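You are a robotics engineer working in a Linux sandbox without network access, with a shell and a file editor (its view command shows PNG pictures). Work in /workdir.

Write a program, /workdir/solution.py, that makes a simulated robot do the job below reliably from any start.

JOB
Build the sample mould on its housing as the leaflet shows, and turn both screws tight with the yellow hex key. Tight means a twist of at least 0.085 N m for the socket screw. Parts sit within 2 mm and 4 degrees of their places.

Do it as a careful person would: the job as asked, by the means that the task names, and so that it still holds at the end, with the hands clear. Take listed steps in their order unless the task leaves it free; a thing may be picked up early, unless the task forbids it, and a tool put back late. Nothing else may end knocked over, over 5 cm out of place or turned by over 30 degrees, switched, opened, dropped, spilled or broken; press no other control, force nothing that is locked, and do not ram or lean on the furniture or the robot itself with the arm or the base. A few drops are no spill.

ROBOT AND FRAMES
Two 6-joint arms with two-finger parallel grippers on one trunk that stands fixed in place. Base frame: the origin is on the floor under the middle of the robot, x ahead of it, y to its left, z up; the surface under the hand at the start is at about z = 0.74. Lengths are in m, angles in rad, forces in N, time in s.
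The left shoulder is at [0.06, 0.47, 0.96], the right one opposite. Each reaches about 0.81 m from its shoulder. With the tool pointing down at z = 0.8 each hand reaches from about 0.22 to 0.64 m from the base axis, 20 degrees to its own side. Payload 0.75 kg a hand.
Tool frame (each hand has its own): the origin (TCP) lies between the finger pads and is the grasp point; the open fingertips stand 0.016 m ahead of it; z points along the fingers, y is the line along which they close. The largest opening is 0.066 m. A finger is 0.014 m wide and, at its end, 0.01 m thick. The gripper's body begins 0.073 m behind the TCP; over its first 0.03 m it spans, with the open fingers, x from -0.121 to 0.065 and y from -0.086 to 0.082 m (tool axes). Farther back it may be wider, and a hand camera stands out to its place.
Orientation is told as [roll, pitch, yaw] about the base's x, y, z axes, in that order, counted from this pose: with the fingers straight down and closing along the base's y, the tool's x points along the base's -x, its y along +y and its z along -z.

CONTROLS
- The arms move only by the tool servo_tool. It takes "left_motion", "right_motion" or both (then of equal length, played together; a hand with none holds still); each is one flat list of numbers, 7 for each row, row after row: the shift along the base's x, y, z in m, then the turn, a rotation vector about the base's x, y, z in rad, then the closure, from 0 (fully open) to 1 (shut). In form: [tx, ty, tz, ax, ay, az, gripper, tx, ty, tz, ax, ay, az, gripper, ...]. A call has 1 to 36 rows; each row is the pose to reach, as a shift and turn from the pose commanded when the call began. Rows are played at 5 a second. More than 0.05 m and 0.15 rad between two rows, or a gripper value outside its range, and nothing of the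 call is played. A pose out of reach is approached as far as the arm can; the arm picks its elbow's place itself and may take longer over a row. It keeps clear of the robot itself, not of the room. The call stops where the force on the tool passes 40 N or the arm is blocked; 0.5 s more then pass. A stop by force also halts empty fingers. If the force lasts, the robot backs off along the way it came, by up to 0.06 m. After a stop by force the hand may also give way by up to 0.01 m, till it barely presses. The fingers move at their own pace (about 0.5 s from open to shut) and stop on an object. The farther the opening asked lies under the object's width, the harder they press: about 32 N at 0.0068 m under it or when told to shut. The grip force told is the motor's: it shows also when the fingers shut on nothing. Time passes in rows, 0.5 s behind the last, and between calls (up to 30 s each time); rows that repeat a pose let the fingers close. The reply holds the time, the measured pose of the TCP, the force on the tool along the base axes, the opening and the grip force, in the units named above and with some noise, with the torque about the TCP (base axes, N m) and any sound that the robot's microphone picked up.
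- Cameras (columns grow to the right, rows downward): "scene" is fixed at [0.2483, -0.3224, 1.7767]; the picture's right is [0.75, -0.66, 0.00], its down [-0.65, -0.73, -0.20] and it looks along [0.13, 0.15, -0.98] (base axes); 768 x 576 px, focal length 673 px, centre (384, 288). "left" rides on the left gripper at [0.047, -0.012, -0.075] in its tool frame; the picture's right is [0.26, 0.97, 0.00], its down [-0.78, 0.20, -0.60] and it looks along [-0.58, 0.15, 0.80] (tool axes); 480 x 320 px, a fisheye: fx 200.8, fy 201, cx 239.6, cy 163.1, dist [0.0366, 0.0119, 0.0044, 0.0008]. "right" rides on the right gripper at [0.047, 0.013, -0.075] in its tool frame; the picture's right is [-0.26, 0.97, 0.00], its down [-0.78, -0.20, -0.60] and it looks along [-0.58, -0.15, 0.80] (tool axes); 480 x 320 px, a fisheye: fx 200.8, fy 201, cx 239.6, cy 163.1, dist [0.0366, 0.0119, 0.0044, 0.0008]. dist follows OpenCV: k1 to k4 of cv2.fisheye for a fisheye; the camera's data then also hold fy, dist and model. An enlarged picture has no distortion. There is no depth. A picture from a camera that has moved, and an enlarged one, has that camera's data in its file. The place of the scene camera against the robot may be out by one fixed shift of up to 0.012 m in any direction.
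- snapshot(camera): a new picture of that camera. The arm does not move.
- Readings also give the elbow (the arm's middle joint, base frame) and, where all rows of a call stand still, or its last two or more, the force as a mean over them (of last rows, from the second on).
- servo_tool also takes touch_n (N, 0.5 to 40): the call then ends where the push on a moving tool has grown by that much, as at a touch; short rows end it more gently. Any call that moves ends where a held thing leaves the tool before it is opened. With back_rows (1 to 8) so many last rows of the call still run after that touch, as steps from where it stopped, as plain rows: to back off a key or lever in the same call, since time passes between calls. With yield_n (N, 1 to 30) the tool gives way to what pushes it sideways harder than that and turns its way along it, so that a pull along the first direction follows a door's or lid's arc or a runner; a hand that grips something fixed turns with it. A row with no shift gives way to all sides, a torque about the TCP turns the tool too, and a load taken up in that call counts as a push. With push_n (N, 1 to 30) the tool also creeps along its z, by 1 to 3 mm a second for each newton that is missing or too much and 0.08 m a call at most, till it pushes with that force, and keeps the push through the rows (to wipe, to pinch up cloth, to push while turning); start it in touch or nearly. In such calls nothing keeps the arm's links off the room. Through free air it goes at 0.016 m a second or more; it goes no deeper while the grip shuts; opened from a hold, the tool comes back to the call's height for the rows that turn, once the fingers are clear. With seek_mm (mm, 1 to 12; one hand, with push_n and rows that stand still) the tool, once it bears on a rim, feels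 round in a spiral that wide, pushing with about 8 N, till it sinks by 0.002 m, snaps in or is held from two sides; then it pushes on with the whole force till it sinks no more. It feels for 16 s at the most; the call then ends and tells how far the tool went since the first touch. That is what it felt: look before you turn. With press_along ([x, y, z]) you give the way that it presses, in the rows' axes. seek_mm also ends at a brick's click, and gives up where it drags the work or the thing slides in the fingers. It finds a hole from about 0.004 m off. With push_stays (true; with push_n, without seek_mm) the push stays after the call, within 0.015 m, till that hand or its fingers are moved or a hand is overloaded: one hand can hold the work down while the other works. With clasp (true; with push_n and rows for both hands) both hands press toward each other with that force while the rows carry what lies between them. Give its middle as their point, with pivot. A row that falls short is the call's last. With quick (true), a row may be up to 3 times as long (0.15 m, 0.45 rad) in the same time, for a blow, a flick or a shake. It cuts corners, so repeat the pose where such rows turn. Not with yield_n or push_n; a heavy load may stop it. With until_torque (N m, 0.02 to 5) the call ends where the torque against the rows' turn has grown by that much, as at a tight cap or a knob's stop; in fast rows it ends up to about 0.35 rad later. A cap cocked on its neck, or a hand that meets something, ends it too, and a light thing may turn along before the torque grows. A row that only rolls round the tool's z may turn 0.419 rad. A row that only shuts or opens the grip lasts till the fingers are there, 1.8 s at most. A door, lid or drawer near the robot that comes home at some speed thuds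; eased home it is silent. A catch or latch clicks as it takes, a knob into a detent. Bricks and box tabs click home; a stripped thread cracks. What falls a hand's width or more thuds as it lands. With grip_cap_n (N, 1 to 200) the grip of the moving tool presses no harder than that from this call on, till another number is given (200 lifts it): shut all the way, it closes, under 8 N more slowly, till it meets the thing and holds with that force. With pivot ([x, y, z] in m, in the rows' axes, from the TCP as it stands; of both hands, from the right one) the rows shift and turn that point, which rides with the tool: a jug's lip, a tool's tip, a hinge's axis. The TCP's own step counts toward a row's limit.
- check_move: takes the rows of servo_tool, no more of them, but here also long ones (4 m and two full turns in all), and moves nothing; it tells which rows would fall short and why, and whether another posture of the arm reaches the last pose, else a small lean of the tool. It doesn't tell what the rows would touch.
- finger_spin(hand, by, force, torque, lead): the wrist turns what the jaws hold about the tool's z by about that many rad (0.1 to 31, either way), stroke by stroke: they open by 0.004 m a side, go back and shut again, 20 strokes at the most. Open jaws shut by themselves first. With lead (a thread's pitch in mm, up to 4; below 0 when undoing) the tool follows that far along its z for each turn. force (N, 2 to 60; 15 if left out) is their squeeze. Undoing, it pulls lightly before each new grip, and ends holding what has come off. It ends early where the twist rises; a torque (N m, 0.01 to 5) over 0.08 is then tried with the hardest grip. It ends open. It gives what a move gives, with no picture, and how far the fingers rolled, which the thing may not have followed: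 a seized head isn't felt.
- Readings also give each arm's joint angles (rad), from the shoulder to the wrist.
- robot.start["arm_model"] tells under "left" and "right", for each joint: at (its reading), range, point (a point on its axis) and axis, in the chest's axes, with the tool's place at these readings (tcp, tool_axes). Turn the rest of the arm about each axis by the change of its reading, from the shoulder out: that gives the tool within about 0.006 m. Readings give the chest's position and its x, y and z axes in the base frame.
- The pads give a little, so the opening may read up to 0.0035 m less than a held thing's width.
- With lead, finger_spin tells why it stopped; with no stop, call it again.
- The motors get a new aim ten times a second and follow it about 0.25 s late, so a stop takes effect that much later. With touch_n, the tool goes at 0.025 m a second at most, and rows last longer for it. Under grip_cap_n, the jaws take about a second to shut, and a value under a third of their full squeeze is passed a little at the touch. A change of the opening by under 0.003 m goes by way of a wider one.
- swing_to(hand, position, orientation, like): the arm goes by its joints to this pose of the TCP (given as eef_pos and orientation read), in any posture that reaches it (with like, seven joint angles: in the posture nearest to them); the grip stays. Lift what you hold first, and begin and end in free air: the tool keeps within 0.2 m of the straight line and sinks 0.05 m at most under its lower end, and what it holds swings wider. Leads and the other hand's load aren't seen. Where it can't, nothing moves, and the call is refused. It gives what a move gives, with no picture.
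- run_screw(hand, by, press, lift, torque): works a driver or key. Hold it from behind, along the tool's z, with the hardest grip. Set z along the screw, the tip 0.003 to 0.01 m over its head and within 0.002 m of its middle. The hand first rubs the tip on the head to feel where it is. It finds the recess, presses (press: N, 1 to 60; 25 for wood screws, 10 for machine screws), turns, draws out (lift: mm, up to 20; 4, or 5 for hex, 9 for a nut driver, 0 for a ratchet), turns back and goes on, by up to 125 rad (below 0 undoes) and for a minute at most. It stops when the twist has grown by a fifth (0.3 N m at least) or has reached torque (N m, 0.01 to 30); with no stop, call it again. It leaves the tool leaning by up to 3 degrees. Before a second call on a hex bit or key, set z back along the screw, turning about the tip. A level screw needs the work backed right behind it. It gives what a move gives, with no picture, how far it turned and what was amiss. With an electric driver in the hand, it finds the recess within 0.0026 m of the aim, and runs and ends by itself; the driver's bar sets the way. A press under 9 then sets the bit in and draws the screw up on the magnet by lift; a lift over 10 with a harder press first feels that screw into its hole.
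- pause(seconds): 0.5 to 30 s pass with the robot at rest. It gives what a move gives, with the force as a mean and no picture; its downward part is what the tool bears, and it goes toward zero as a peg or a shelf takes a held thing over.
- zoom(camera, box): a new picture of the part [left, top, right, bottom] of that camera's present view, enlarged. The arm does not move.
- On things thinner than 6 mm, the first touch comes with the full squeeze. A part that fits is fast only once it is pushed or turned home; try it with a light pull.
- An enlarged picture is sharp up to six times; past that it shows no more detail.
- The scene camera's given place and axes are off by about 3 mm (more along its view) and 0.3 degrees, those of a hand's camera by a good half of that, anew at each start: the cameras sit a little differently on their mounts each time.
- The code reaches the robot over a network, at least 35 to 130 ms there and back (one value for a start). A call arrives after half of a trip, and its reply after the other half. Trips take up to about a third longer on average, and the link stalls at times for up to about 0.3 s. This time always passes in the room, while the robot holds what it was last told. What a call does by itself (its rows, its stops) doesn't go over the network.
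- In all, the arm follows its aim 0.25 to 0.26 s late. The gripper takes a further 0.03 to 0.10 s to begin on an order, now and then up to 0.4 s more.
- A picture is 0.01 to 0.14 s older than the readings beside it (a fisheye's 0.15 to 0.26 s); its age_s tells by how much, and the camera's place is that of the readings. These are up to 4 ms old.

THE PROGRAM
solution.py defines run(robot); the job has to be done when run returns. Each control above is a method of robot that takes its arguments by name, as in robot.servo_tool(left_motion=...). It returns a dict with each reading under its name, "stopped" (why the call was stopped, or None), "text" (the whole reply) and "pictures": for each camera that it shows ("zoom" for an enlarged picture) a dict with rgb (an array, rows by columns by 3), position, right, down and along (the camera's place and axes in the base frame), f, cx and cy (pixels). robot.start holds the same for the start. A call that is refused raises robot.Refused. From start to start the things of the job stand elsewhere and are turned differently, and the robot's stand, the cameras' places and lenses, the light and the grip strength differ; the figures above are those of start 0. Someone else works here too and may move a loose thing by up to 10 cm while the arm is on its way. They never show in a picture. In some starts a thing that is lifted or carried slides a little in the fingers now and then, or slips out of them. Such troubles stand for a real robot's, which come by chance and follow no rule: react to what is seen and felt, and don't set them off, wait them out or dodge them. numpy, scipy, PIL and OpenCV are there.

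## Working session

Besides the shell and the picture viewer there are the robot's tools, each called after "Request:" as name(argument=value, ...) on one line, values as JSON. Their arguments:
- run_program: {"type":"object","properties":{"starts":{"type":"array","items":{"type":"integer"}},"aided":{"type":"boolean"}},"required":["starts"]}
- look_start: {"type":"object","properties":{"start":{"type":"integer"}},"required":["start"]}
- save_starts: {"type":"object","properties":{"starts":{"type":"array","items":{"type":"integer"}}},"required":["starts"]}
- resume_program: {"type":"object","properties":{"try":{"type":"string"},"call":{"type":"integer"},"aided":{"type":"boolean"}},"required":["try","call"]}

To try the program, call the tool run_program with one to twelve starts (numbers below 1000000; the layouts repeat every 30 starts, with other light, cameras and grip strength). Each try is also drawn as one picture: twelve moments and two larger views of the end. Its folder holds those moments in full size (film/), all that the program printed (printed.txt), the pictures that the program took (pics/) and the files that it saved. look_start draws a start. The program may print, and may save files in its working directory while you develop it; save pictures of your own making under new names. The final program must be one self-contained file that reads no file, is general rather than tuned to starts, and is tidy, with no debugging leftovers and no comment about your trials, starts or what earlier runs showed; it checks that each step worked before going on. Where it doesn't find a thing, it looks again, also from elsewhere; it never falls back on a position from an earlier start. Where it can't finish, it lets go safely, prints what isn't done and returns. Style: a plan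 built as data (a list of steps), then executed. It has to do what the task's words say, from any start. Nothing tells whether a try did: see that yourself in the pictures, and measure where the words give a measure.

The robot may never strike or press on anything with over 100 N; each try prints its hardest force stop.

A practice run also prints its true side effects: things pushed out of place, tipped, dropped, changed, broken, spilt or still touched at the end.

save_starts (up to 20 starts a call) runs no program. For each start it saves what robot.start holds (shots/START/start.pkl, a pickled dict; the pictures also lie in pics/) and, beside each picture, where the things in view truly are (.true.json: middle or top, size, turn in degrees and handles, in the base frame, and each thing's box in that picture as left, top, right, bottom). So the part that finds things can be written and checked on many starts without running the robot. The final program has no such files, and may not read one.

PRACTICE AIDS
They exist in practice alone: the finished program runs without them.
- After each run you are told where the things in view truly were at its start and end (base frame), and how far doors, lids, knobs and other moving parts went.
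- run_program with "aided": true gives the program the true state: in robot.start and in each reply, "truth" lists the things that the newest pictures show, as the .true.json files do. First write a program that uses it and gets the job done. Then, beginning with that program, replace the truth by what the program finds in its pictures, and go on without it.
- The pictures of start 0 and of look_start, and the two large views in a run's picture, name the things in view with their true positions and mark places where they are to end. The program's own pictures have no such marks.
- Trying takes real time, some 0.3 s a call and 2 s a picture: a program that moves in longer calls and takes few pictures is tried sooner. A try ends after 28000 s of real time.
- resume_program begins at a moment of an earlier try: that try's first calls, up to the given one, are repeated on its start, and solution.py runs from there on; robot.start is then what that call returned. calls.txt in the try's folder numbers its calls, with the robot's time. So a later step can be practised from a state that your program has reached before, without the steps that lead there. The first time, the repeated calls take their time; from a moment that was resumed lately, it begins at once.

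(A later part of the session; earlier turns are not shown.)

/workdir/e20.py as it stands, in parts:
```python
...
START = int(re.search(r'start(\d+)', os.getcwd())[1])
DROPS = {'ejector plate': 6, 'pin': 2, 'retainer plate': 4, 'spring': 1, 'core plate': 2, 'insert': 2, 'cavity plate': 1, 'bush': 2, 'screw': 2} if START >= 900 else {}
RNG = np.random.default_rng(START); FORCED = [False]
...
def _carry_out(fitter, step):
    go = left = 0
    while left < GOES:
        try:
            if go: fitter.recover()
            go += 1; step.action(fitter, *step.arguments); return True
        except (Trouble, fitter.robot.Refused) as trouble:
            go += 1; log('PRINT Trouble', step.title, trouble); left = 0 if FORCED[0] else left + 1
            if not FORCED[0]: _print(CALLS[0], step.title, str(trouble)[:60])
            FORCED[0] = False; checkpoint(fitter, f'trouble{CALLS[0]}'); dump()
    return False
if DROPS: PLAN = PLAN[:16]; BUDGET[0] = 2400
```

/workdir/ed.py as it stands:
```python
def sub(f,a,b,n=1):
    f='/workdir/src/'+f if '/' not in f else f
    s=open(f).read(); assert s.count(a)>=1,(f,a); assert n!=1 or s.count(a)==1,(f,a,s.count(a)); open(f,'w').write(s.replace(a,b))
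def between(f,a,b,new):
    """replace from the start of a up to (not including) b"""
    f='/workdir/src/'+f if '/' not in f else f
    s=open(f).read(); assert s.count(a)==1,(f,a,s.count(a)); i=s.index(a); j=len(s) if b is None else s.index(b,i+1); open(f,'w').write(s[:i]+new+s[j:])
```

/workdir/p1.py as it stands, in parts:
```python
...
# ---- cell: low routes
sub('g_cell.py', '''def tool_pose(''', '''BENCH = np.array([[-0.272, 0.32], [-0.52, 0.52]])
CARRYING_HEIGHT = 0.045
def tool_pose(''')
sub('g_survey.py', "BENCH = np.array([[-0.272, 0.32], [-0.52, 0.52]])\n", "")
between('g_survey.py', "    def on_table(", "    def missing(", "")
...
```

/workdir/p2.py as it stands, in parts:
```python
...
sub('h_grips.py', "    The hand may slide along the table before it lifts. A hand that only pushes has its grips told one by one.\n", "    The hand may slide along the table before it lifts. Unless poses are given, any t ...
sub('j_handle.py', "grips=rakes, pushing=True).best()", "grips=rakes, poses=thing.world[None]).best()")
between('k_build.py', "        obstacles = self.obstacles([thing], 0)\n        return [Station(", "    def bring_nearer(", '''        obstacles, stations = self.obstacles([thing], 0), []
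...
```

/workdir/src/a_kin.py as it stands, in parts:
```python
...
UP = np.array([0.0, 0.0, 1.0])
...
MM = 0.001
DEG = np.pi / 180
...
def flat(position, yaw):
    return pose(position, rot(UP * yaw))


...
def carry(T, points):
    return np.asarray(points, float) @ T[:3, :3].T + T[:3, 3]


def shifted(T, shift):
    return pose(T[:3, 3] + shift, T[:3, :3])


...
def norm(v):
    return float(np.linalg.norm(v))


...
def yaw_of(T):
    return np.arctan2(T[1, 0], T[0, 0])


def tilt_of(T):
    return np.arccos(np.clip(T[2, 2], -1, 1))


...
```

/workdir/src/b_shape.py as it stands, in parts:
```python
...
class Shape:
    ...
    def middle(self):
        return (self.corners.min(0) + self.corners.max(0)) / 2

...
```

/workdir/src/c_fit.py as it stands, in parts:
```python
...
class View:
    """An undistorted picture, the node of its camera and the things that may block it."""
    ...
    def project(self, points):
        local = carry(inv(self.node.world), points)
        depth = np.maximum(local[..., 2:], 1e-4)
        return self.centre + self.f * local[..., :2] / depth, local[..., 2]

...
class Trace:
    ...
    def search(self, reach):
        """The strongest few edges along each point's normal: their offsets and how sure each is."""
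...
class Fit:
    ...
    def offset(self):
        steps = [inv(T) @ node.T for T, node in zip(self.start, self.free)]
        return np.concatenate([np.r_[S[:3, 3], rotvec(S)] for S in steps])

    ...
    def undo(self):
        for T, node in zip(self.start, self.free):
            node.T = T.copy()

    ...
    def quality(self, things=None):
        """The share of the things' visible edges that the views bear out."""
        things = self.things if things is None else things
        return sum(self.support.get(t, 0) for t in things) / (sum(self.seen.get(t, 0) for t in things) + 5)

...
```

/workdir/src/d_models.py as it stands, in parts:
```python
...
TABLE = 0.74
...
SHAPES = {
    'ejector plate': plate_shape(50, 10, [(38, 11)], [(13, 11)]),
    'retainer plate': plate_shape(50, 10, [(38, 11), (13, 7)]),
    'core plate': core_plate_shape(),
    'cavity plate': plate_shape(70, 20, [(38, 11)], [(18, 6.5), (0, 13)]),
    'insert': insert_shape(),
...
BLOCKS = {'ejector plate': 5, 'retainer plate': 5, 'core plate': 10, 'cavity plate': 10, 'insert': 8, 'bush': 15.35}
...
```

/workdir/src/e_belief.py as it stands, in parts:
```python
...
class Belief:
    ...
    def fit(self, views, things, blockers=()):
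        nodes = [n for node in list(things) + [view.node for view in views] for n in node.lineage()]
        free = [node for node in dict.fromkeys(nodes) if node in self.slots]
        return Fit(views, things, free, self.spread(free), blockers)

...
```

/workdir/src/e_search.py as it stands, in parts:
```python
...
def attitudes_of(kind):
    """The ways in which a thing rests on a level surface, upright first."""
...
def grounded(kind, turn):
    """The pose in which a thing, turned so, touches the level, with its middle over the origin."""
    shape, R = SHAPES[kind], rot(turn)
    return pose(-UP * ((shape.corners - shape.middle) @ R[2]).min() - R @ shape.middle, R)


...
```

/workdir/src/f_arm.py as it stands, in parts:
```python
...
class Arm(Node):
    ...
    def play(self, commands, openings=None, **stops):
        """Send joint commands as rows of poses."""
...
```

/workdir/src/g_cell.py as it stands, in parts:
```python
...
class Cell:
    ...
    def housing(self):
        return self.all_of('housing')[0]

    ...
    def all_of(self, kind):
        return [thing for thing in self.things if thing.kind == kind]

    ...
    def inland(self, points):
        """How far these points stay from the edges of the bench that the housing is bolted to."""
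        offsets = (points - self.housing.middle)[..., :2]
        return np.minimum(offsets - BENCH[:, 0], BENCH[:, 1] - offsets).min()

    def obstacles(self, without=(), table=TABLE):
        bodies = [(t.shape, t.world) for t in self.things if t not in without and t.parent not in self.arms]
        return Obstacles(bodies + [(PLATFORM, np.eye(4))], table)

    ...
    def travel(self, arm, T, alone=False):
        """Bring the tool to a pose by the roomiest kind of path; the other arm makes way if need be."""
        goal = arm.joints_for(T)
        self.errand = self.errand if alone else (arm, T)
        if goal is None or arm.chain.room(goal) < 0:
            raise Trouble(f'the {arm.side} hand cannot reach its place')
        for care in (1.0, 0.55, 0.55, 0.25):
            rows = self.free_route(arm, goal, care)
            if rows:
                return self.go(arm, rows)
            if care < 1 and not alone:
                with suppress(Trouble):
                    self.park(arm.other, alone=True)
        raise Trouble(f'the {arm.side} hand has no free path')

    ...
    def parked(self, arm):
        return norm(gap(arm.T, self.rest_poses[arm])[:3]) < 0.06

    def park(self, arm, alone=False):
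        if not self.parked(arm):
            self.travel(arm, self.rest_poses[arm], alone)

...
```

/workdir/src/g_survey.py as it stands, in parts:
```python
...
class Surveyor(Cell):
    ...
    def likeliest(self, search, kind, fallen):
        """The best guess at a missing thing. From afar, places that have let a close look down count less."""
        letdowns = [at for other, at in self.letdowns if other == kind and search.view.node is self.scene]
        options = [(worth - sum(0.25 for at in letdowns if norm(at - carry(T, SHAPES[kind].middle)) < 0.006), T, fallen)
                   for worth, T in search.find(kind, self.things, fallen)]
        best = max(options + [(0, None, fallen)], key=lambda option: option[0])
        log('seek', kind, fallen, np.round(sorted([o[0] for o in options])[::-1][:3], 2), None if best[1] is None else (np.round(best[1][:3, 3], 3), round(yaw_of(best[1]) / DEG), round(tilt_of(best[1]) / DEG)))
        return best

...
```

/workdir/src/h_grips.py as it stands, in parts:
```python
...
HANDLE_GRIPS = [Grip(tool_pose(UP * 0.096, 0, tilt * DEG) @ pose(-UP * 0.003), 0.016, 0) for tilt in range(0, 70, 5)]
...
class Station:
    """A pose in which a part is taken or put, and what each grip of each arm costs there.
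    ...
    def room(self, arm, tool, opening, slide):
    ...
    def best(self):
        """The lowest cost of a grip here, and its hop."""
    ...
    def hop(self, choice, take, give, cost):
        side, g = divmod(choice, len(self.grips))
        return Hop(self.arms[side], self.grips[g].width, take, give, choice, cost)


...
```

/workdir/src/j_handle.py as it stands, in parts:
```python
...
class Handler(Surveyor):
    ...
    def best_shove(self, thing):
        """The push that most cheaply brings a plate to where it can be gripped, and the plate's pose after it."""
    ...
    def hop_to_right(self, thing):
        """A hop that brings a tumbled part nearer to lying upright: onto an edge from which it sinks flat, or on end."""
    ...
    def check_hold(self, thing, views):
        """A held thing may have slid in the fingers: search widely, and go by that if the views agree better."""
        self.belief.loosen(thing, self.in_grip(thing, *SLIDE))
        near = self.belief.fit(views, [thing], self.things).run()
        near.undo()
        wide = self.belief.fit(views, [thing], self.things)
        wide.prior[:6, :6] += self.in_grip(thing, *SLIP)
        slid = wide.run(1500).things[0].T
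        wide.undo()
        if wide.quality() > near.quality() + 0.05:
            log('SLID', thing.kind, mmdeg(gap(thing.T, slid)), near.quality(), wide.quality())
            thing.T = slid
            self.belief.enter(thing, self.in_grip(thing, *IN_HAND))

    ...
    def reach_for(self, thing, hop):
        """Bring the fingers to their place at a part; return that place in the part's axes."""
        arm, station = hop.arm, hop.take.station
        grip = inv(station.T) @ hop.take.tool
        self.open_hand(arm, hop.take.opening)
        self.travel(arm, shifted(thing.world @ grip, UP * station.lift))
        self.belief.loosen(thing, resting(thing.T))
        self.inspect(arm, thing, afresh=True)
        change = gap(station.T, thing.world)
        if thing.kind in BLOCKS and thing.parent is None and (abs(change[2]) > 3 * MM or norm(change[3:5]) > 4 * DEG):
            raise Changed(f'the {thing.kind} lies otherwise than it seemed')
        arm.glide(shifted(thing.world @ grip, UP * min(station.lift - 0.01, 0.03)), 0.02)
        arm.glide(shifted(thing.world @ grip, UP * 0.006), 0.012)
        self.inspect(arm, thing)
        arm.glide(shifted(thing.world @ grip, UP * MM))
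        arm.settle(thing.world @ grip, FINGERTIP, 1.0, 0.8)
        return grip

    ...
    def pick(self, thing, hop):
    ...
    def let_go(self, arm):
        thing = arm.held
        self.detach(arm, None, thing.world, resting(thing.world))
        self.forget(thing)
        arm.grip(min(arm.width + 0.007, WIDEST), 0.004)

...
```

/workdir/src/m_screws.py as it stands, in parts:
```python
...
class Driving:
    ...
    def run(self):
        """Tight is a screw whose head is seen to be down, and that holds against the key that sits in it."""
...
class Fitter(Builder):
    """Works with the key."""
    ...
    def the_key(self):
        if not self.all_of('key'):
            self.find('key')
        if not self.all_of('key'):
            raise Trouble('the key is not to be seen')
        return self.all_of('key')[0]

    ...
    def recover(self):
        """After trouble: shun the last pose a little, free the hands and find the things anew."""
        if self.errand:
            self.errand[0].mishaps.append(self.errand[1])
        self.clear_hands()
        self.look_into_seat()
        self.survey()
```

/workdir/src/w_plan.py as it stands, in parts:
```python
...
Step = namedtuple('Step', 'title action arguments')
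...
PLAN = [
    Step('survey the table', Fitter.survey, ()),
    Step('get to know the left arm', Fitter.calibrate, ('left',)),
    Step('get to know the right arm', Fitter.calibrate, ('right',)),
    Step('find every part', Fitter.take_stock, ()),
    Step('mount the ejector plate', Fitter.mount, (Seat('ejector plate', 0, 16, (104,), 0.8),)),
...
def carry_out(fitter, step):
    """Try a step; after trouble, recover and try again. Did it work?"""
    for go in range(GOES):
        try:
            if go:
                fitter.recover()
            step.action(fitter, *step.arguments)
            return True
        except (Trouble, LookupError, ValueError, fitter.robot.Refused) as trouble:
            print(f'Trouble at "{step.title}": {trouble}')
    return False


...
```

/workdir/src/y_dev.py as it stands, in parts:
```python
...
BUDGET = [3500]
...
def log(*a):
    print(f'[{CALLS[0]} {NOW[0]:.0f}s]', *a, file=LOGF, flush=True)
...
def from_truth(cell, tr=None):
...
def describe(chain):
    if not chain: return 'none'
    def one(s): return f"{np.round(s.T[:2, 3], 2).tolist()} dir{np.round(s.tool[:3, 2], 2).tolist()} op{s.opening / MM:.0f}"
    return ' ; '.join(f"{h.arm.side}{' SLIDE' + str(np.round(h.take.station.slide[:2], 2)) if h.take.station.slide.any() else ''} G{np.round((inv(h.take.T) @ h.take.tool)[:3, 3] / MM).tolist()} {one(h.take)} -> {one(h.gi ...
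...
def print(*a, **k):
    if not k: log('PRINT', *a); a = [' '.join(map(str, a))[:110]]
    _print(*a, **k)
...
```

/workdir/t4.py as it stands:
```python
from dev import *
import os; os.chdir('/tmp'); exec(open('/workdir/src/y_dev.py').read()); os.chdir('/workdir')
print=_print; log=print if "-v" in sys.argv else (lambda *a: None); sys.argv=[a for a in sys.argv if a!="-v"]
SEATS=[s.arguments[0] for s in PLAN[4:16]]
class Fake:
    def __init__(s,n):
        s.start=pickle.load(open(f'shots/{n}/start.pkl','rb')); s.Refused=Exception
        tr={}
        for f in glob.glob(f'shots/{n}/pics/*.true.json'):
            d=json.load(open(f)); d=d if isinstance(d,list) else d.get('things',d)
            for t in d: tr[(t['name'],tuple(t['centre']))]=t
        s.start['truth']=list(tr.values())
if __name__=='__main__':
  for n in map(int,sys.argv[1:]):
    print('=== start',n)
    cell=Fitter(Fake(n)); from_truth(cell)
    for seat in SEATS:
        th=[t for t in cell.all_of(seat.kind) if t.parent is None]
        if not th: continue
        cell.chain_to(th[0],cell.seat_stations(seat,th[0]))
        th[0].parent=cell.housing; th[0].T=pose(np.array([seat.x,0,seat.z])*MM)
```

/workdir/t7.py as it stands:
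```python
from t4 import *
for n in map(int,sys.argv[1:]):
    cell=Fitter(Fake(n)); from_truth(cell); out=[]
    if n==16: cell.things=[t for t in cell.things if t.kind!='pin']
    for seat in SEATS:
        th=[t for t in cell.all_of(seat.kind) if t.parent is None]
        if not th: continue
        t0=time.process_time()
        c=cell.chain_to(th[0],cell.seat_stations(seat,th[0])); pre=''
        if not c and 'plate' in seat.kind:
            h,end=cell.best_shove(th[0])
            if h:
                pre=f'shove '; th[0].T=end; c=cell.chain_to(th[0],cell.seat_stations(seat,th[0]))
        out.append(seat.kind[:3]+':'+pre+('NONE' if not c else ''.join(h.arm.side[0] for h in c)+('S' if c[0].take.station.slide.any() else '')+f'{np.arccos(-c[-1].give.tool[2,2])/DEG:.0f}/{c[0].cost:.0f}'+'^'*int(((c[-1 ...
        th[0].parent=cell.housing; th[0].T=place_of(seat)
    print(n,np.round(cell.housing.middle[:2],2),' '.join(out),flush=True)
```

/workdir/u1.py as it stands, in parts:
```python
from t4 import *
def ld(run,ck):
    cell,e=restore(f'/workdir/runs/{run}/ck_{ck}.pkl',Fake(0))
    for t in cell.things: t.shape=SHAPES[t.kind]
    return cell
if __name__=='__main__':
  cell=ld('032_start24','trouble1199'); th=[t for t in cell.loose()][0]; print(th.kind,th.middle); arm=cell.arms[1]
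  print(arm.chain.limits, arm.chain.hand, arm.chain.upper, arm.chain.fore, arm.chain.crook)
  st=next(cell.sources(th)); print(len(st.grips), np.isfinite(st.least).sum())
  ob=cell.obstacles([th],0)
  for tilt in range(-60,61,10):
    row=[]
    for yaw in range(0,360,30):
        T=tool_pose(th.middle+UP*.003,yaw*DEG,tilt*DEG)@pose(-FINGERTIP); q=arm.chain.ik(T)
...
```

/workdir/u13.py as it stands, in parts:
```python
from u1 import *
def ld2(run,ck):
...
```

```bash
cd /workdir; export OMP_NUM_THREADS=1; python3 - <<'E'
from ed import *
sub('g_cell.py', '''            if care < 1 and not alone:
                with suppress(Trouble):
                    self.park(arm.other, alone=True)
''', '''            for each in [arm.other] + [arm, arm.other] * (arm.held is None):
                if care < 1 and not alone and not self.parked(arm.other):
                    with suppress(Trouble):
                        self.park(each, alone=True)
''')
sub('j_handle.py', '''        if thing.kind in BLOCKS and thing.parent is None and (abs(change[2]) > 3 * MM or norm(change[3:5]) > 4 * DEG):
''', '''        if thing.kind in BLOCKS and thing.parent is None and (
                abs(change[2]) > 3 * MM or norm(change[3:5]) > 4 * DEG or abs(change[5]) > 20 * DEG):
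''')
sub('j_handle.py', '''        near = self.belief.fit(views, [thing], self.things).run()
        near.undo()
''', '''        near = self.belief.fit(views, [thing], self.things).run()
        strained = norm(near.offset()[:3]) > 3.5 * MM
        near.undo()
''')
sub('j_handle.py', "        if wide.quality() > near.quality() + 0.05:\n", "        if wide.quality() > near.quality() + (-0.02 if strained else 0.05):\n")
E
./mk.sh e20.py; for d in runs/029_start3[189] runs/029_start41 runs/032_start2[12]; do python3 - $d <<'E'
import sys,re,numpy as np
prev=None; out=[]
L=[l for l in open(sys.argv[1]+'/log.txt') if ' fit ' in l]
for a,b in zip(L,L[1:]):
    ta,tb=a.split('Q=')[0],b.split('Q=')[0]
    ha=a.split('cpu=')[1].split('|')
    if ta==tb and ha[0].count(':')==1 and b.split('cpu=')[1].split('|')[0].count(':')==1:
        k=ha[0].split()[1].split(':')[0]; m=re.search(re.escape(k[:4])+r'[^\[]*\[(.*?)\]',ha[1])
        if m:
            v=np.array(eval('['+m[1]+']'))
            if np.linalg.norm(v[:3])>3.5 and (k in('key','pin','screw','spring','bush') or 1): out.append((a.split()[0][1:],k,round(float(np.linalg.norm(v[:3])),1),a.split('Q=')[1][:4],b.split('Q=')[1][:4]))
print(sys.argv[1],len(L),out[:14])
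E
done
```

```text
3063 solution.py
runs/029_start31 107 []
runs/029_start38 596 [('1009', 'key', 4.8, '0.72', '0.75'), ('1388', 'key', 3.5, '0.82', '0.83'), ('1501', 'key', 4.0, '0.73', '0.71'), ('2069', 'key', 3.8, '0.72', '0.77'), ('2075', 'key', 4.4, '0.71', '0.80'), ('2346', 'key', 3.6, '0.76', '0.77'), ('2441', 'key', 3.8, '0.73', '0.74'), ('2686', 'key', 8.7, '0.65', '0.64'), ('2693', 'key', 6.3, '0.67', '0.75'), ('3175', 'key', 3.7, '0.83', '0.81'), ('3288', 'key', 4.4, '0.73', '0.70')]
runs/029_start39 310 [('74', 'ejector', 5.3, '0.89', '0.89'), ('890', 'screw', 3.8, '0.69', '0.70'), ('1010', 'key', 6.6, '0.74', '0.74'), ('1138', 'key', 3.6, '0.73', '0.69'), ('1179', 'key', 4.8, '0.73', '0.73'), ('1193', 'key', 4.0, '0.71', '0.72')]
runs/029_start41 401 [('825', 'cavity', 5.4, '0.47', '0.89'), ('1238', 'key', 3.8, '0.64', '0.58'), ('1381', 'key', 12.8, '0.63', '0.61'), ('1406', 'key', 3.6, '0.50', '0.58'), ('1433', 'key', 3.7, '0.69', '0.70'), ('1524', 'key', 4.4, '0.62', '0.62'), ('1610', 'key', 4.1, '0.61', '0.61'), ('1704', 'key', 5.0, '0.58', '0.65'), ('1734', 'key', 3.5, '0.69', '0.77')]
runs/032_start21 378 [('730', 'cavity', 5.6, '0.90', '0.90'), ('787', 'bush', 15.8, '0.21', '0.26'), ('787', 'bush', 25.0, '0.26', '0.36'), ('815', 'bush', 4.5, '0.23', '0.25'), ('815', 'bush', 6.1, '0.25', '0.32'), ('815', 'bush', 13.6, '0.32', '0.32'), ('857', 'bush', 4.4, '0.40', '0.69'), ('1264', 'key', 6.6, '0.91', '0.91'), ('1601', 'key', 4.8, '0.77', '0.78'), ('1642', 'key', 5.1, '0.83', '0.84'), ('1648', 'key', 5.2, '0.90', '0.91')]
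runs/032_start22 510 [('110', 'ejector', 3.8, '0.91', '0.92'), ('350', 'retaine', 14.1, '0.21', '0.93'), ('432', 'retaine', 8.1, '0.17', '0.93'), ('437', 'retaine', 6.0, '0.12', '0.92'), ('530', 'retaine', 8.4, '0.17', '0.93'), ('538', 'retaine', 7.3, '0.13', '0.93'), ('565', 'retaine', 12.8, '0.12', '0.92'), ('591', 'retaine', 17.2, '0.18', '0.93'), ('618', 'retaine', 16.0, '0.15', '0.94'), ('642', 'retaine', 4.8, '0.11', '0.91'), ('734', 'retaine', 8.4, '0.18', '0.94'), ('741', 'retaine', 16.1, '0.20', '0.93'), ('827', 'retaine', 10.1, '0.20', '0.94'), ('834', 'retaine', 7.3, '0.15', '0.93')]
```

```bash
cd /workdir; grep -E "seek bush|chain bush|right bush|reconsider bush|PRINT" runs/032_start21/log.txt | cut -c1-240; grep -i -E "bush" runs/032_start21/printed.txt | head; ls runs/032_start21/ov | awk -F_ '$1>=779 && $1<=860' | tr '\n' ' '; ls runs/032_start21/ck_seek*; cat s6.py | head -40
```

```text
[19 13s] seek bush False [0.71 0.68 0.68] (array([ 0.393, -0.129,  0.743]), -71, 34)
[741 920s] PRINT Trouble mount the cavity plate the cavity plate has left the right hand
[779 995s] chain bush cpu=0.7 right G[10.0, -0.0, 31.0] [0.4, -0.13] dir[-0.14, 0.8, -0.59] op40 -> [0.45, -0.04] dir[0.0, 0.34, -0.94] op33
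[787 1010s] reconsider bush [(-85, np.float64(0.17), 34), (-41, np.float64(0.26), 11), (-24, np.float64(0.36), 161)]
[787 1010s] PRINT Trouble set the sprue bush in the bush is not where it was
[811 1030s] seek bush False [0.7  0.69 0.64] (array([ 0.386, -0.137,  0.743]), -122, 34)
[811 1030s] seek bush True [0.59 0.58 0.55] (array([ 0.376, -0.096,  0.78 ]), -121, 35)
[811 1030s] chain bush cpu=0.2 right G[-2.0, 0.0, 31.0] [0.39, -0.14] dir[-0.2, 0.27, -0.94] op40 -> [0.45, -0.04] dir[0.0, 0.34, -0.94] op33
[815 1064s] reconsider bush [(-66, np.float64(0.23), 34), (-32, np.float64(0.32), 7), (-30, np.float64(0.32), 171)]
[815 1064s] PRINT Trouble set the sprue bush in the bush is not where it was
[833 1072s] seek bush False [0.67 0.64 0.59] (array([ 0.386, -0.141,  0.745]), 5, 53)
[833 1072s] seek bush True [0.6  0.6  0.56] (array([ 0.378, -0.102,  0.775]), -37, 35)
[850 1072s] seek bush False [0.67 0.6  0.6 ] (array([ 0.386, -0.141,  0.745]), 5, 53)
[850 1072s] seek bush True [0.59 0.59 0.59] (array([ 0.378, -0.102,  0.776]), -121, 35)
[853 1120s] seek bush False [0.69 0.49 0.46] (array([ 0.386, -0.141,  0.744]), 5, 57)
[853 1120s] seek bush True [0.61 0.61 0.61] (array([ 0.389, -0.139,  0.741]), 4, 55)
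[853 1120s] chain bush cpu=0.4 right G[-0.0, -4.0, 31.0] [0.39, -0.14] dir[-0.05, 0.46, -0.89] op66 -> [0.45, -0.04] dir[0.5, 0.0, -0.87] op61
[857 1145s] reconsider bush [(143, np.float64(0.76), 55), (143, np.float64(0.76), 54), (118, np.float64(0.69), 125)]
[1177 1582s] PRINT Trouble tighten the first screw the key has slid in the fingers
[1642 2232s] PRINT Trouble tighten the second screw the key is not seen where it should be
[1835 2484s] PRINT The mould is built and both screws are tight.
787 set the sprue bush in the bush is not where it was
815 set the sprue bush in the bush is not where it was
0779_l.jpg 0787_r.jpg 0811_scan.jpg 0815_r.jpg 0833_scan.jpg 0850_scan.jpg 0853_r.jpg 0857_r.jpg runs/032_start21/ck_seek811.pkl
runs/032_start21/ck_seek833.pkl
runs/032_start21/ck_seek850.pkl
runs/032_start21/ck_seek853.pkl
from t4 import *
run=sys.argv[1]; kind=sys.argv[2]; ims=[]
for n in sys.argv[3:]:
    cell,e=restore(f'/workdir/runs/{run}/ck_seek{n}.pkl',Fake(0))
    for t in cell.things: t.shape=SHAPES[t.kind]
    v=View(dict(rgb=e['rgb'],f=e['f'],cx=e['centre'][0]+.5,cy=e['centre'][1]+.5),e['node'],cell.screens())
    s=Search(v,cell.area if e['area'] is None else e['area']); t0=time.process_time()
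    o=sorted(s.find(kind,cell.things,True),key=lambda o:-o[0])
    print(n,cell.missing(),f'cpu {time.process_time()-t0:.1f}')
    for w,T in o[:5]: print('  ',round(w,2),np.round(carry(T,SHAPES[kind].middle),3),'normal',np.round(T[:3,2],2),'x',np.round(T[:3,0],2),'low',round((carry(T,SHAPES[kind].corners)[:,2].min()-TABLE)/MM,1))
    if o:
        t=Thing(kind,o[0][1]); vv=v.around(t.corners,60); im=overlay(vv,[t],cell.things); ims.append(cv2.resize(im,(500,int(500*im.shape[0]/im.shape[1]))))
h=max(i.shape[0] for i in ims); Image.fromarray(np.hstack([np.pad(i,((0,h-i.shape[0]),(0,0),(0,0))) for i in ims])).save('v/a.png')
```

```bash
cd /workdir; R=runs/032_start21; python3 - <<'E'
from PIL import Image
R='/workdir/runs/032_start21/'
ims=[Image.open(R+'ov/'+n).convert('RGB') for n in ('0787_r.jpg','0815_r.jpg','0857_r.jpg')]
s=Image.open(R+'ov/0833_scan.jpg'); print(s.size,[i.size for i in ims])
import sys; sys.path.insert(0,'/workdir')
from u13 import *
cell=ld2('032_start21','seek833'); v=View(cell.overview,cell.scene); p=v.project(np.array([[.386,-.141,.755]]))[0][0]*4
ims.append(s.crop((int(p[0]-130),int(p[1]-100),int(p[0]+130),int(p[1]+100))))
W=Image.new('RGB',(1000,760))
for k,i in enumerate(ims): W.paste(i.resize((500,int(500*i.size[1]/i.size[0])),Image.LANCZOS),(500*(k%2),380*(k//2)))
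W.save('/workdir/v/a.png')
print([ (np.round(A[2,:3],2),round(tilt_of(A)/DEG)) for A in attitudes_of('bush')])
E
```

```text
(3072, 2304) [(480, 480), (480, 480), (480, 480)]
[(array([0., 0., 1.]), 0), (array([-0.48,  0.  ,  0.88]), 29), (array([ 0.  ,  0.85, -0.52]), 122), (array([0.  , 0.85, 0.52]), 59), (array([-0., -1.,  0.]), 90), (array([-0.,  0., -1.]), 180)]
```

View /workdir/v/a.png

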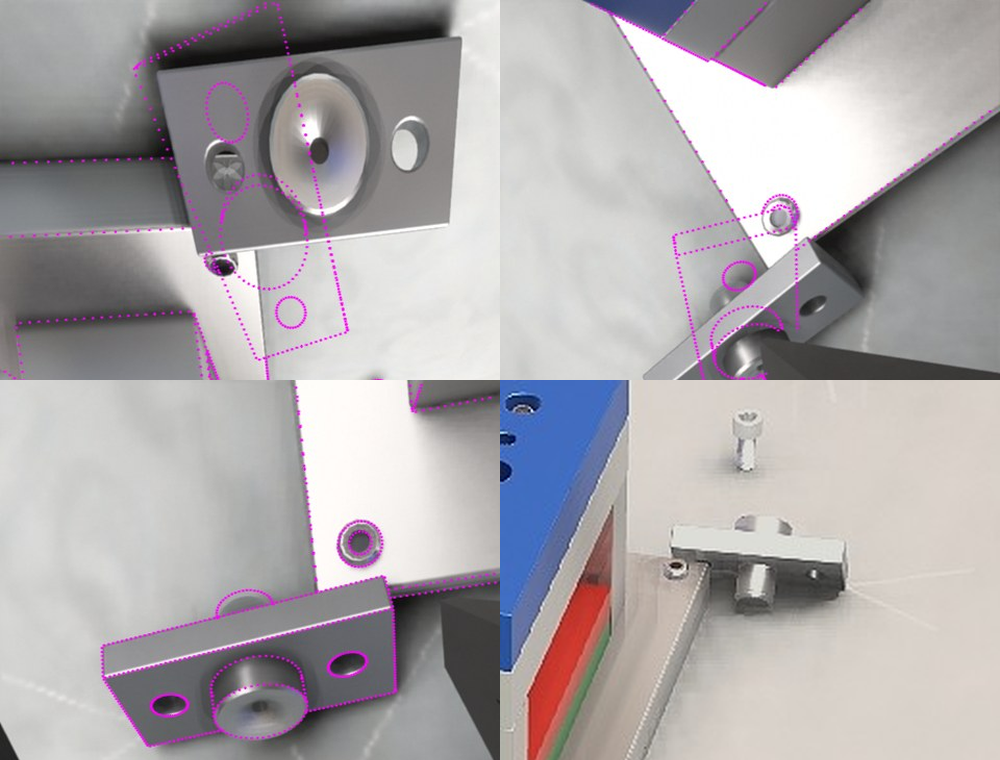

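```bash
cd /workdir; export OMP_NUM_THREADS=1; python3 - <<'E'
from ed import *
sub('g_survey.py', "carry(T, SHAPES[kind].middle)) < 0.006)", "carry(T, SHAPES[kind].middle)) < 0.015)")
s=open('e20.py').read()
s=s.replace("DROPS = {'ejector plate': 6, 'pin': 2, 'retainer plate': 4, 'spring': 1, 'core plate': 2, 'insert': 2, 'cavity plate': 1, 'bush': 2, 'screw': 2}","DROPS = {'ejector plate': 3, 'retainer plate': 2, 'core plate': 2}")
s=s.replace("except (Trouble, fitter.robot.Refused) as trouble:\n","except (Trouble, LookupError, ValueError, fitter.robot.Refused) as trouble:\n            if isinstance(trouble, (LookupError, ValueError)): log('EXC', traceback.format_exc())\n")
s=s.replace("if DROPS: PLAN = PLAN[:16]; BUDGET[0] = 2400\n",'''def drop_key(f, dx, dy):
    key = f.the_key(); hop = Station(f.arms, 'key', key.world, f.obstacles([key], 0), 0.056, (16, 8), grips=HANDLE_GRIPS).best()[1]
    f.key_yaws.append(yaw_of(key.T)); f.pick(key, hop); a = hop.arm
    f.travel(a, shifted(a.T, (f.housing.middle + [dx, dy, 0] - key.middle) * [1, 1, 0] + UP * 0.04))
    log('FORCED DROP key'); a.play([a.command] * 2, [0.03] * 2); a.play([a.command] * 3, [0.01] * 3) if 0 else None; f.let_go(a); f.recover()
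if DROPS: PLAN = PLAN[:4] + [Step('drop key', drop_key, (-.02, -.2)), Step('key back', Fitter.return_key, ())] + PLAN[4:11]; BUDGET[0] = 1700
''')
open('e21.py','w').write(s)
E
./mk.sh e21.py; (timeout 560 python3 smoke.py 1 0 0 | tail -4) & (timeout 560 python3 smoke.py 6 1 0.02 2>&1 | tail -32 | cut -c1-150); wait
```

```text
3069 solution.py
tighten the first screw True 1300 76s
tighten the second screw True 1562 83s
put the key back True 1595 84s
take the hands away True 1597 85s
survey the table True 19 2s
get to know the left arm True 29 3s
get to know the right arm True 40 3s
find every part True 40 4s
Trouble at "mount the ejector plate": the ejector plate has left the left hand
mount the ejector plate True 170 12s
stand the first ejector pin True 232 19s
stand the second ejector pin True 294 24s
mount the retainer plate True 428 29s
mount the first return spring True 504 39s
mount the second return spring True 627 56s
Trouble at "mount the core plate": the core plate is not where it was
mount the core plate True 779 63s
set the core insert in True 885 69s
mount the cavity plate True 942 73s
set the sprue bush in True 1002 75s
Trouble at "set the first screw in": the right hand was stopped: force
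set the first screw in True 1081 85s
set the second screw in True 1136 86s
Trouble at "tighten the first screw": the key is not where it was
tighten the first screw True 1607 96s
Trouble at "tighten the second screw": the key is not seen where it should be
Trouble at "tighten the second screw": the key is not where it was
tighten the second screw True 2038 108s
put the key back True 2071 109s
take the hands away True 2073 109s
```

```bash
cd /workdir; export OMP_NUM_THREADS=1; cat > u14.py <<'E'
from u1 import *
rng=np.random.default_rng(0)
for kind in ('ejector plate','core plate'):
  for rep in range(4):
    cell=Fitter(Fake(1)); from_truth(cell); th=cell.all_of(kind)[0]; th.examined=True
    while True:
        T=flat(np.r_[cell.housing.middle[:2]+rng.uniform(-.18,.08,2),TABLE],rng.random()*6.28)@grounded(kind,(np.pi/2,0,0))
        if cell.obstacles([th],0).room([(th.shape,T)],.01)>.002 and cell.inland(T[:3,3])>.05: break
    th.T=T; t0=time.process_time(); r=cell.hop_to_right(th); h,end=cell.best_shove(th)
    print(kind,np.round(th.middle,2),np.round(T[:3,2],2),bool(r),describe(h and [h])[:90],end is not None and np.round(end[2,2]),f'{time.process_time()-t0:.0f}s')
E
(python3 u14.py; python3 t7.py 0 2 3 4 7 11) & python3 t7.py 12 13 14 15 17 18 19 16 > /tmp/b.txt; wait; cat /tmp/b.txt
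```

```text
ejector plate [ 0.32 -0.07  0.76] [-0.52 -0.85  0.  ] False right SLIDE[-0.04 -0.03] G[10.0, 34.0, -23.0] [0.33, -0.06] dir[0.0, 0.0, -1.0] op44 -> [0 -1.0 1s
ejector plate [ 0.54 -0.27  0.76] [-0.99  0.13  0.  ] False right SLIDE[ 0.04 -0.01] G[-0.0, 34.0, 25.0] [0.55, -0.27] dir[-0.0, 0.0, -1.0] op44 -> [0 1.0 1s
ejector plate [ 0.37 -0.06  0.76] [-0.26  0.97  0.  ] False none False 0s
ejector plate [ 0.4  -0.17  0.76] [ 0.18 -0.98  0.  ] False right SLIDE[-0.01 -0.05] G[10.0, 34.0, -23.0] [0.4, -0.17] dir[-0.0, 0.0, -1.0] op44 -> [0 -1.0 1s
core plate [ 0.55 -0.22  0.76] [-0.7   0.72  0.  ] False right SLIDE[ 0.03 -0.03] G[-0.0, 35.0, 36.0] [0.56, -0.23] dir[0.12, -0.12, -0.98] op44 -> 1.0 1s
core plate [ 0.38 -0.05  0.76] [ 0.36 -0.93  0.  ] False none False 0s
core plate [ 0.41 -0.24  0.76] [0.31 0.95 0.  ] False right SLIDE[0.01 0.04] G[0.0, 34.0, -15.0] [0.4, -0.25] dir[0.0, 0.0, -1.0] op44 -> [0.4,  -1.0 2s
core plate [ 0.57 -0.16  0.76] [-1.   -0.05  0.  ] False right SLIDE[0.04 0.  ] G[0.0, 35.0, 36.0] [0.58, -0.16] dir[0.17, 0.01, -0.98] op44 -> [0. 1.0 1s
0 [ 0.55 -0.15] eje:r20/12^ pin:r30/8 pin:r40/9 ret:shove lr50/27 spr:r40/22 spr:r30/8 cor:r30/8 ins:r30/8 cav:r40/7 bus:r30/8 scr:r40/11 scr:r30/8
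2 [0.45 0.1 ] eje:l10/8^ pin:l10/7 pin:l10/7 ret:l10/7 spr:l0/6 spr:l20/6 cor:l30/10 ins:r50/15 cav:r50/11 bus:l20/7 scr:l30/8 scr:r60/11
3 [ 0.5 -0.2] eje:lr30/14 pin:r10/6 pin:r10/7 ret:lr20/14 spr:lr20/11 spr:r0/6 cor:rS50/13 ins:r0/8 cav:r10/5 bus:r10/8 scr:r10/7 scr:r10/7
4 [ 0.5  -0.05] eje:lr30/17 pin:l60/11 pin:r50/9 ret:l50/16 spr:r40/9 spr:r30/8 cor:l50/13 ins:r20/14 cav:r40/7 bus:r30/11 scr:r40/11 scr:r30/9
7 [ 0.5  -0.25] eje:lr30/14 pin:r10/5 pin:r10/7 ret:lr20/16 spr:r10/6 spr:r10/6 cor:r20/6 ins:r20/7 cav:r0/5 bus:r20/7 scr:r10/7 scr:r10/7
11 [ 0.55 -0.1 ] eje:lr30/20 pin:r50/10 pin:r50/9 ret:shove lr40/18 spr:r40/11 spr:r30/10 cor:lr50/15 ins:r40/10 cav:r40/13 bus:r20/13 scr:r40/11 scr:r30/8
12 [ 0.5  -0.05] eje:r50/12^ pin:l60/11 pin:r50/9 ret:lr40/15 spr:r40/9 spr:lr30/14 cor:lr40/14 ins:r30/12 cav:r30/8 bus:r40/8 scr:rl40/24 scr:r30/9
13 [ 0.5  -0.15] eje:lr30/15 pin:r20/7 pin:r50/8 ret:lr30/14 spr:lr30/12 spr:r20/9 cor:rS40/24 ins:r20/7 cav:r20/6 bus:r10/11 scr:r10/9 scr:r10/8
14 [ 0.6 -0.1] eje:lr50/45^^^ pin:r60/12 pin:r50/10 ret:rr50/35^^ spr:lr40/31^^^ spr:lr40/20^ cor:lr40/32 ins:r50/18 cav:r50/15 bus:r60/11 scr:r40/14 scr:r40/9
15 [ 0.5  -0.15] eje:r30/14 pin:r20/7 pin:r50/8 ret:lr20/15 spr:lr30/13 spr:lr10/13 cor:lr20/12 ins:r10/8 cav:r20/6 bus:NONE scr:r10/9 scr:r10/7
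17 [ 0.55 -0.2 ] eje:lr30/16 pin:r20/6 pin:r40/9 ret:lr40/15 spr:r40/11 spr:lr20/14 cor:r30/6 ins:r30/8 cav:r30/6 bus:r20/9 scr:r20/14 scr:r30/8
18 [ 0.5  -0.15] eje:lr10/18^ pin:r20/7 pin:r50/8 ret:r40/14 spr:r40/10 spr:r10/7 cor:lr20/13 ins:lr20/15 cav:r20/6 bus:r30/9 scr:r10/9
19 [ 0.5 -0.2] eje:r20/9^ pin:r10/6 pin:r10/7 ret:r30/8 spr:r10/6 spr:lr10/12 cor:lr30/17 ins:r20/7 cav:r10/5 bus:r20/7 scr:r10/9
16 [ 0.5 -0.2] eje:r10/10 ret:r10/7 spr:r20/6 spr:r0/6 cor:lr20/13 ins:r20/7 cav:r10/5 bus:r20/7 scr:r10/7 scr:r10/7
```

```bash
cd /workdir && ls && wc -l src/*.py && ls runs | tail -12 && cat t7.py
```

```text
__pycache__
cam0.pkl
dev.py
e10.py
e11.py
e12.py
e13.py
e14.py
e15.py
e16.py
e17.py
e18.py
e19.py
e2.py
e20.py
e21.py
e3.py
e4.py
e5.py
e6.py
e7.py
e8.py
e9.py
ed.py
err0.pkl
err30.pkl
err60.pkl
g1.py
g10.py
g11.py
g12.py
g13.py
g14.py
g15.py
g16.py
g17.py
g18.py
g2.py
g3.py
g4.py
g5.py
g6.py
g7.py
g8.py
g9.py
h1.py
h2.py
hs.py
k0.py
k1.py
k2.py
kl.py
kl2.py
lg.py
m1.py
map0.pkl
meas.py
mk.sh
mont.py
p1.py
p2.py
pics
rad.py
rect.py
rp.py
runs
s1.py
s2.py
s3.py
s4.py
s5.py
s6.py
s7.py
shots
sim1.py
smoke.py
solution.py
src
src_029
src_032
src_old
start0
t1.py
t10.py
t11.py
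t12.py
t13.py
t2.py
t3.py
t4.py
t5.py
t6.py
t7.py
t8.py
t9.py
tab.py
u1.py
u10.py
u11.py
u12.py
u13.py
u14.py
u2.py
u3.py
u4.py
u5.py
u6.py
u7.py
u8.py
u9.py
v
   155 src/a_kin.py
   192 src/b_shape.py
   260 src/c_fit.py
   135 src/d_models.py
    41 src/d_things.py
    51 src/e_belief.py
   255 src/e_search.py
   231 src/f_arm.py
   285 src/g_cell.py
   153 src/g_survey.py
   214 src/h_grips.py
   352 src/j_handle.py
   254 src/k_build.py
   252 src/m_screws.py
    53 src/w_plan.py
   153 src/y_dev.py
  3036 total
031_start24
031_start901
031_start906
031_start913
032_start20
032_start21
032_start22
032_start23
032_start24
032_start901
032_start906
032_start913
from t4 import *
for n in map(int,sys.argv[1:]):
    cell=Fitter(Fake(n)); from_truth(cell); out=[]
    if n==16: cell.things=[t for t in cell.things if t.kind!='pin']
    for seat in SEATS:
        th=[t for t in cell.all_of(seat.kind) if t.parent is None]
        if not th: continue
        t0=time.process_time()
        c=cell.chain_to(th[0],cell.seat_stations(seat,th[0])); pre=''
        if not c and 'plate' in seat.kind:
            h,end=cell.best_shove(th[0])
            if h:
                pre=f'shove '; th[0].T=end; c=cell.chain_to(th[0],cell.seat_stations(seat,th[0]))
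        out.append(seat.kind[:3]+':'+pre+('NONE' if not c else ''.join(h.arm.side[0] for h in c)+('S' if c[0].take.station.slide.any() else '')+f'{np.arccos(-c[-1].give.tool[2,2])/DEG:.0f}/{c[0].cost:.0f}'+'^'*int(((c[-1].give.station.T[2,3]-TABLE)/MM-seat.z+1)/8)))
        th[0].parent=cell.housing; th[0].T=place_of(seat)
    print(n,np.round(cell.housing.middle[:2],2),' '.join(out),flush=True)
```

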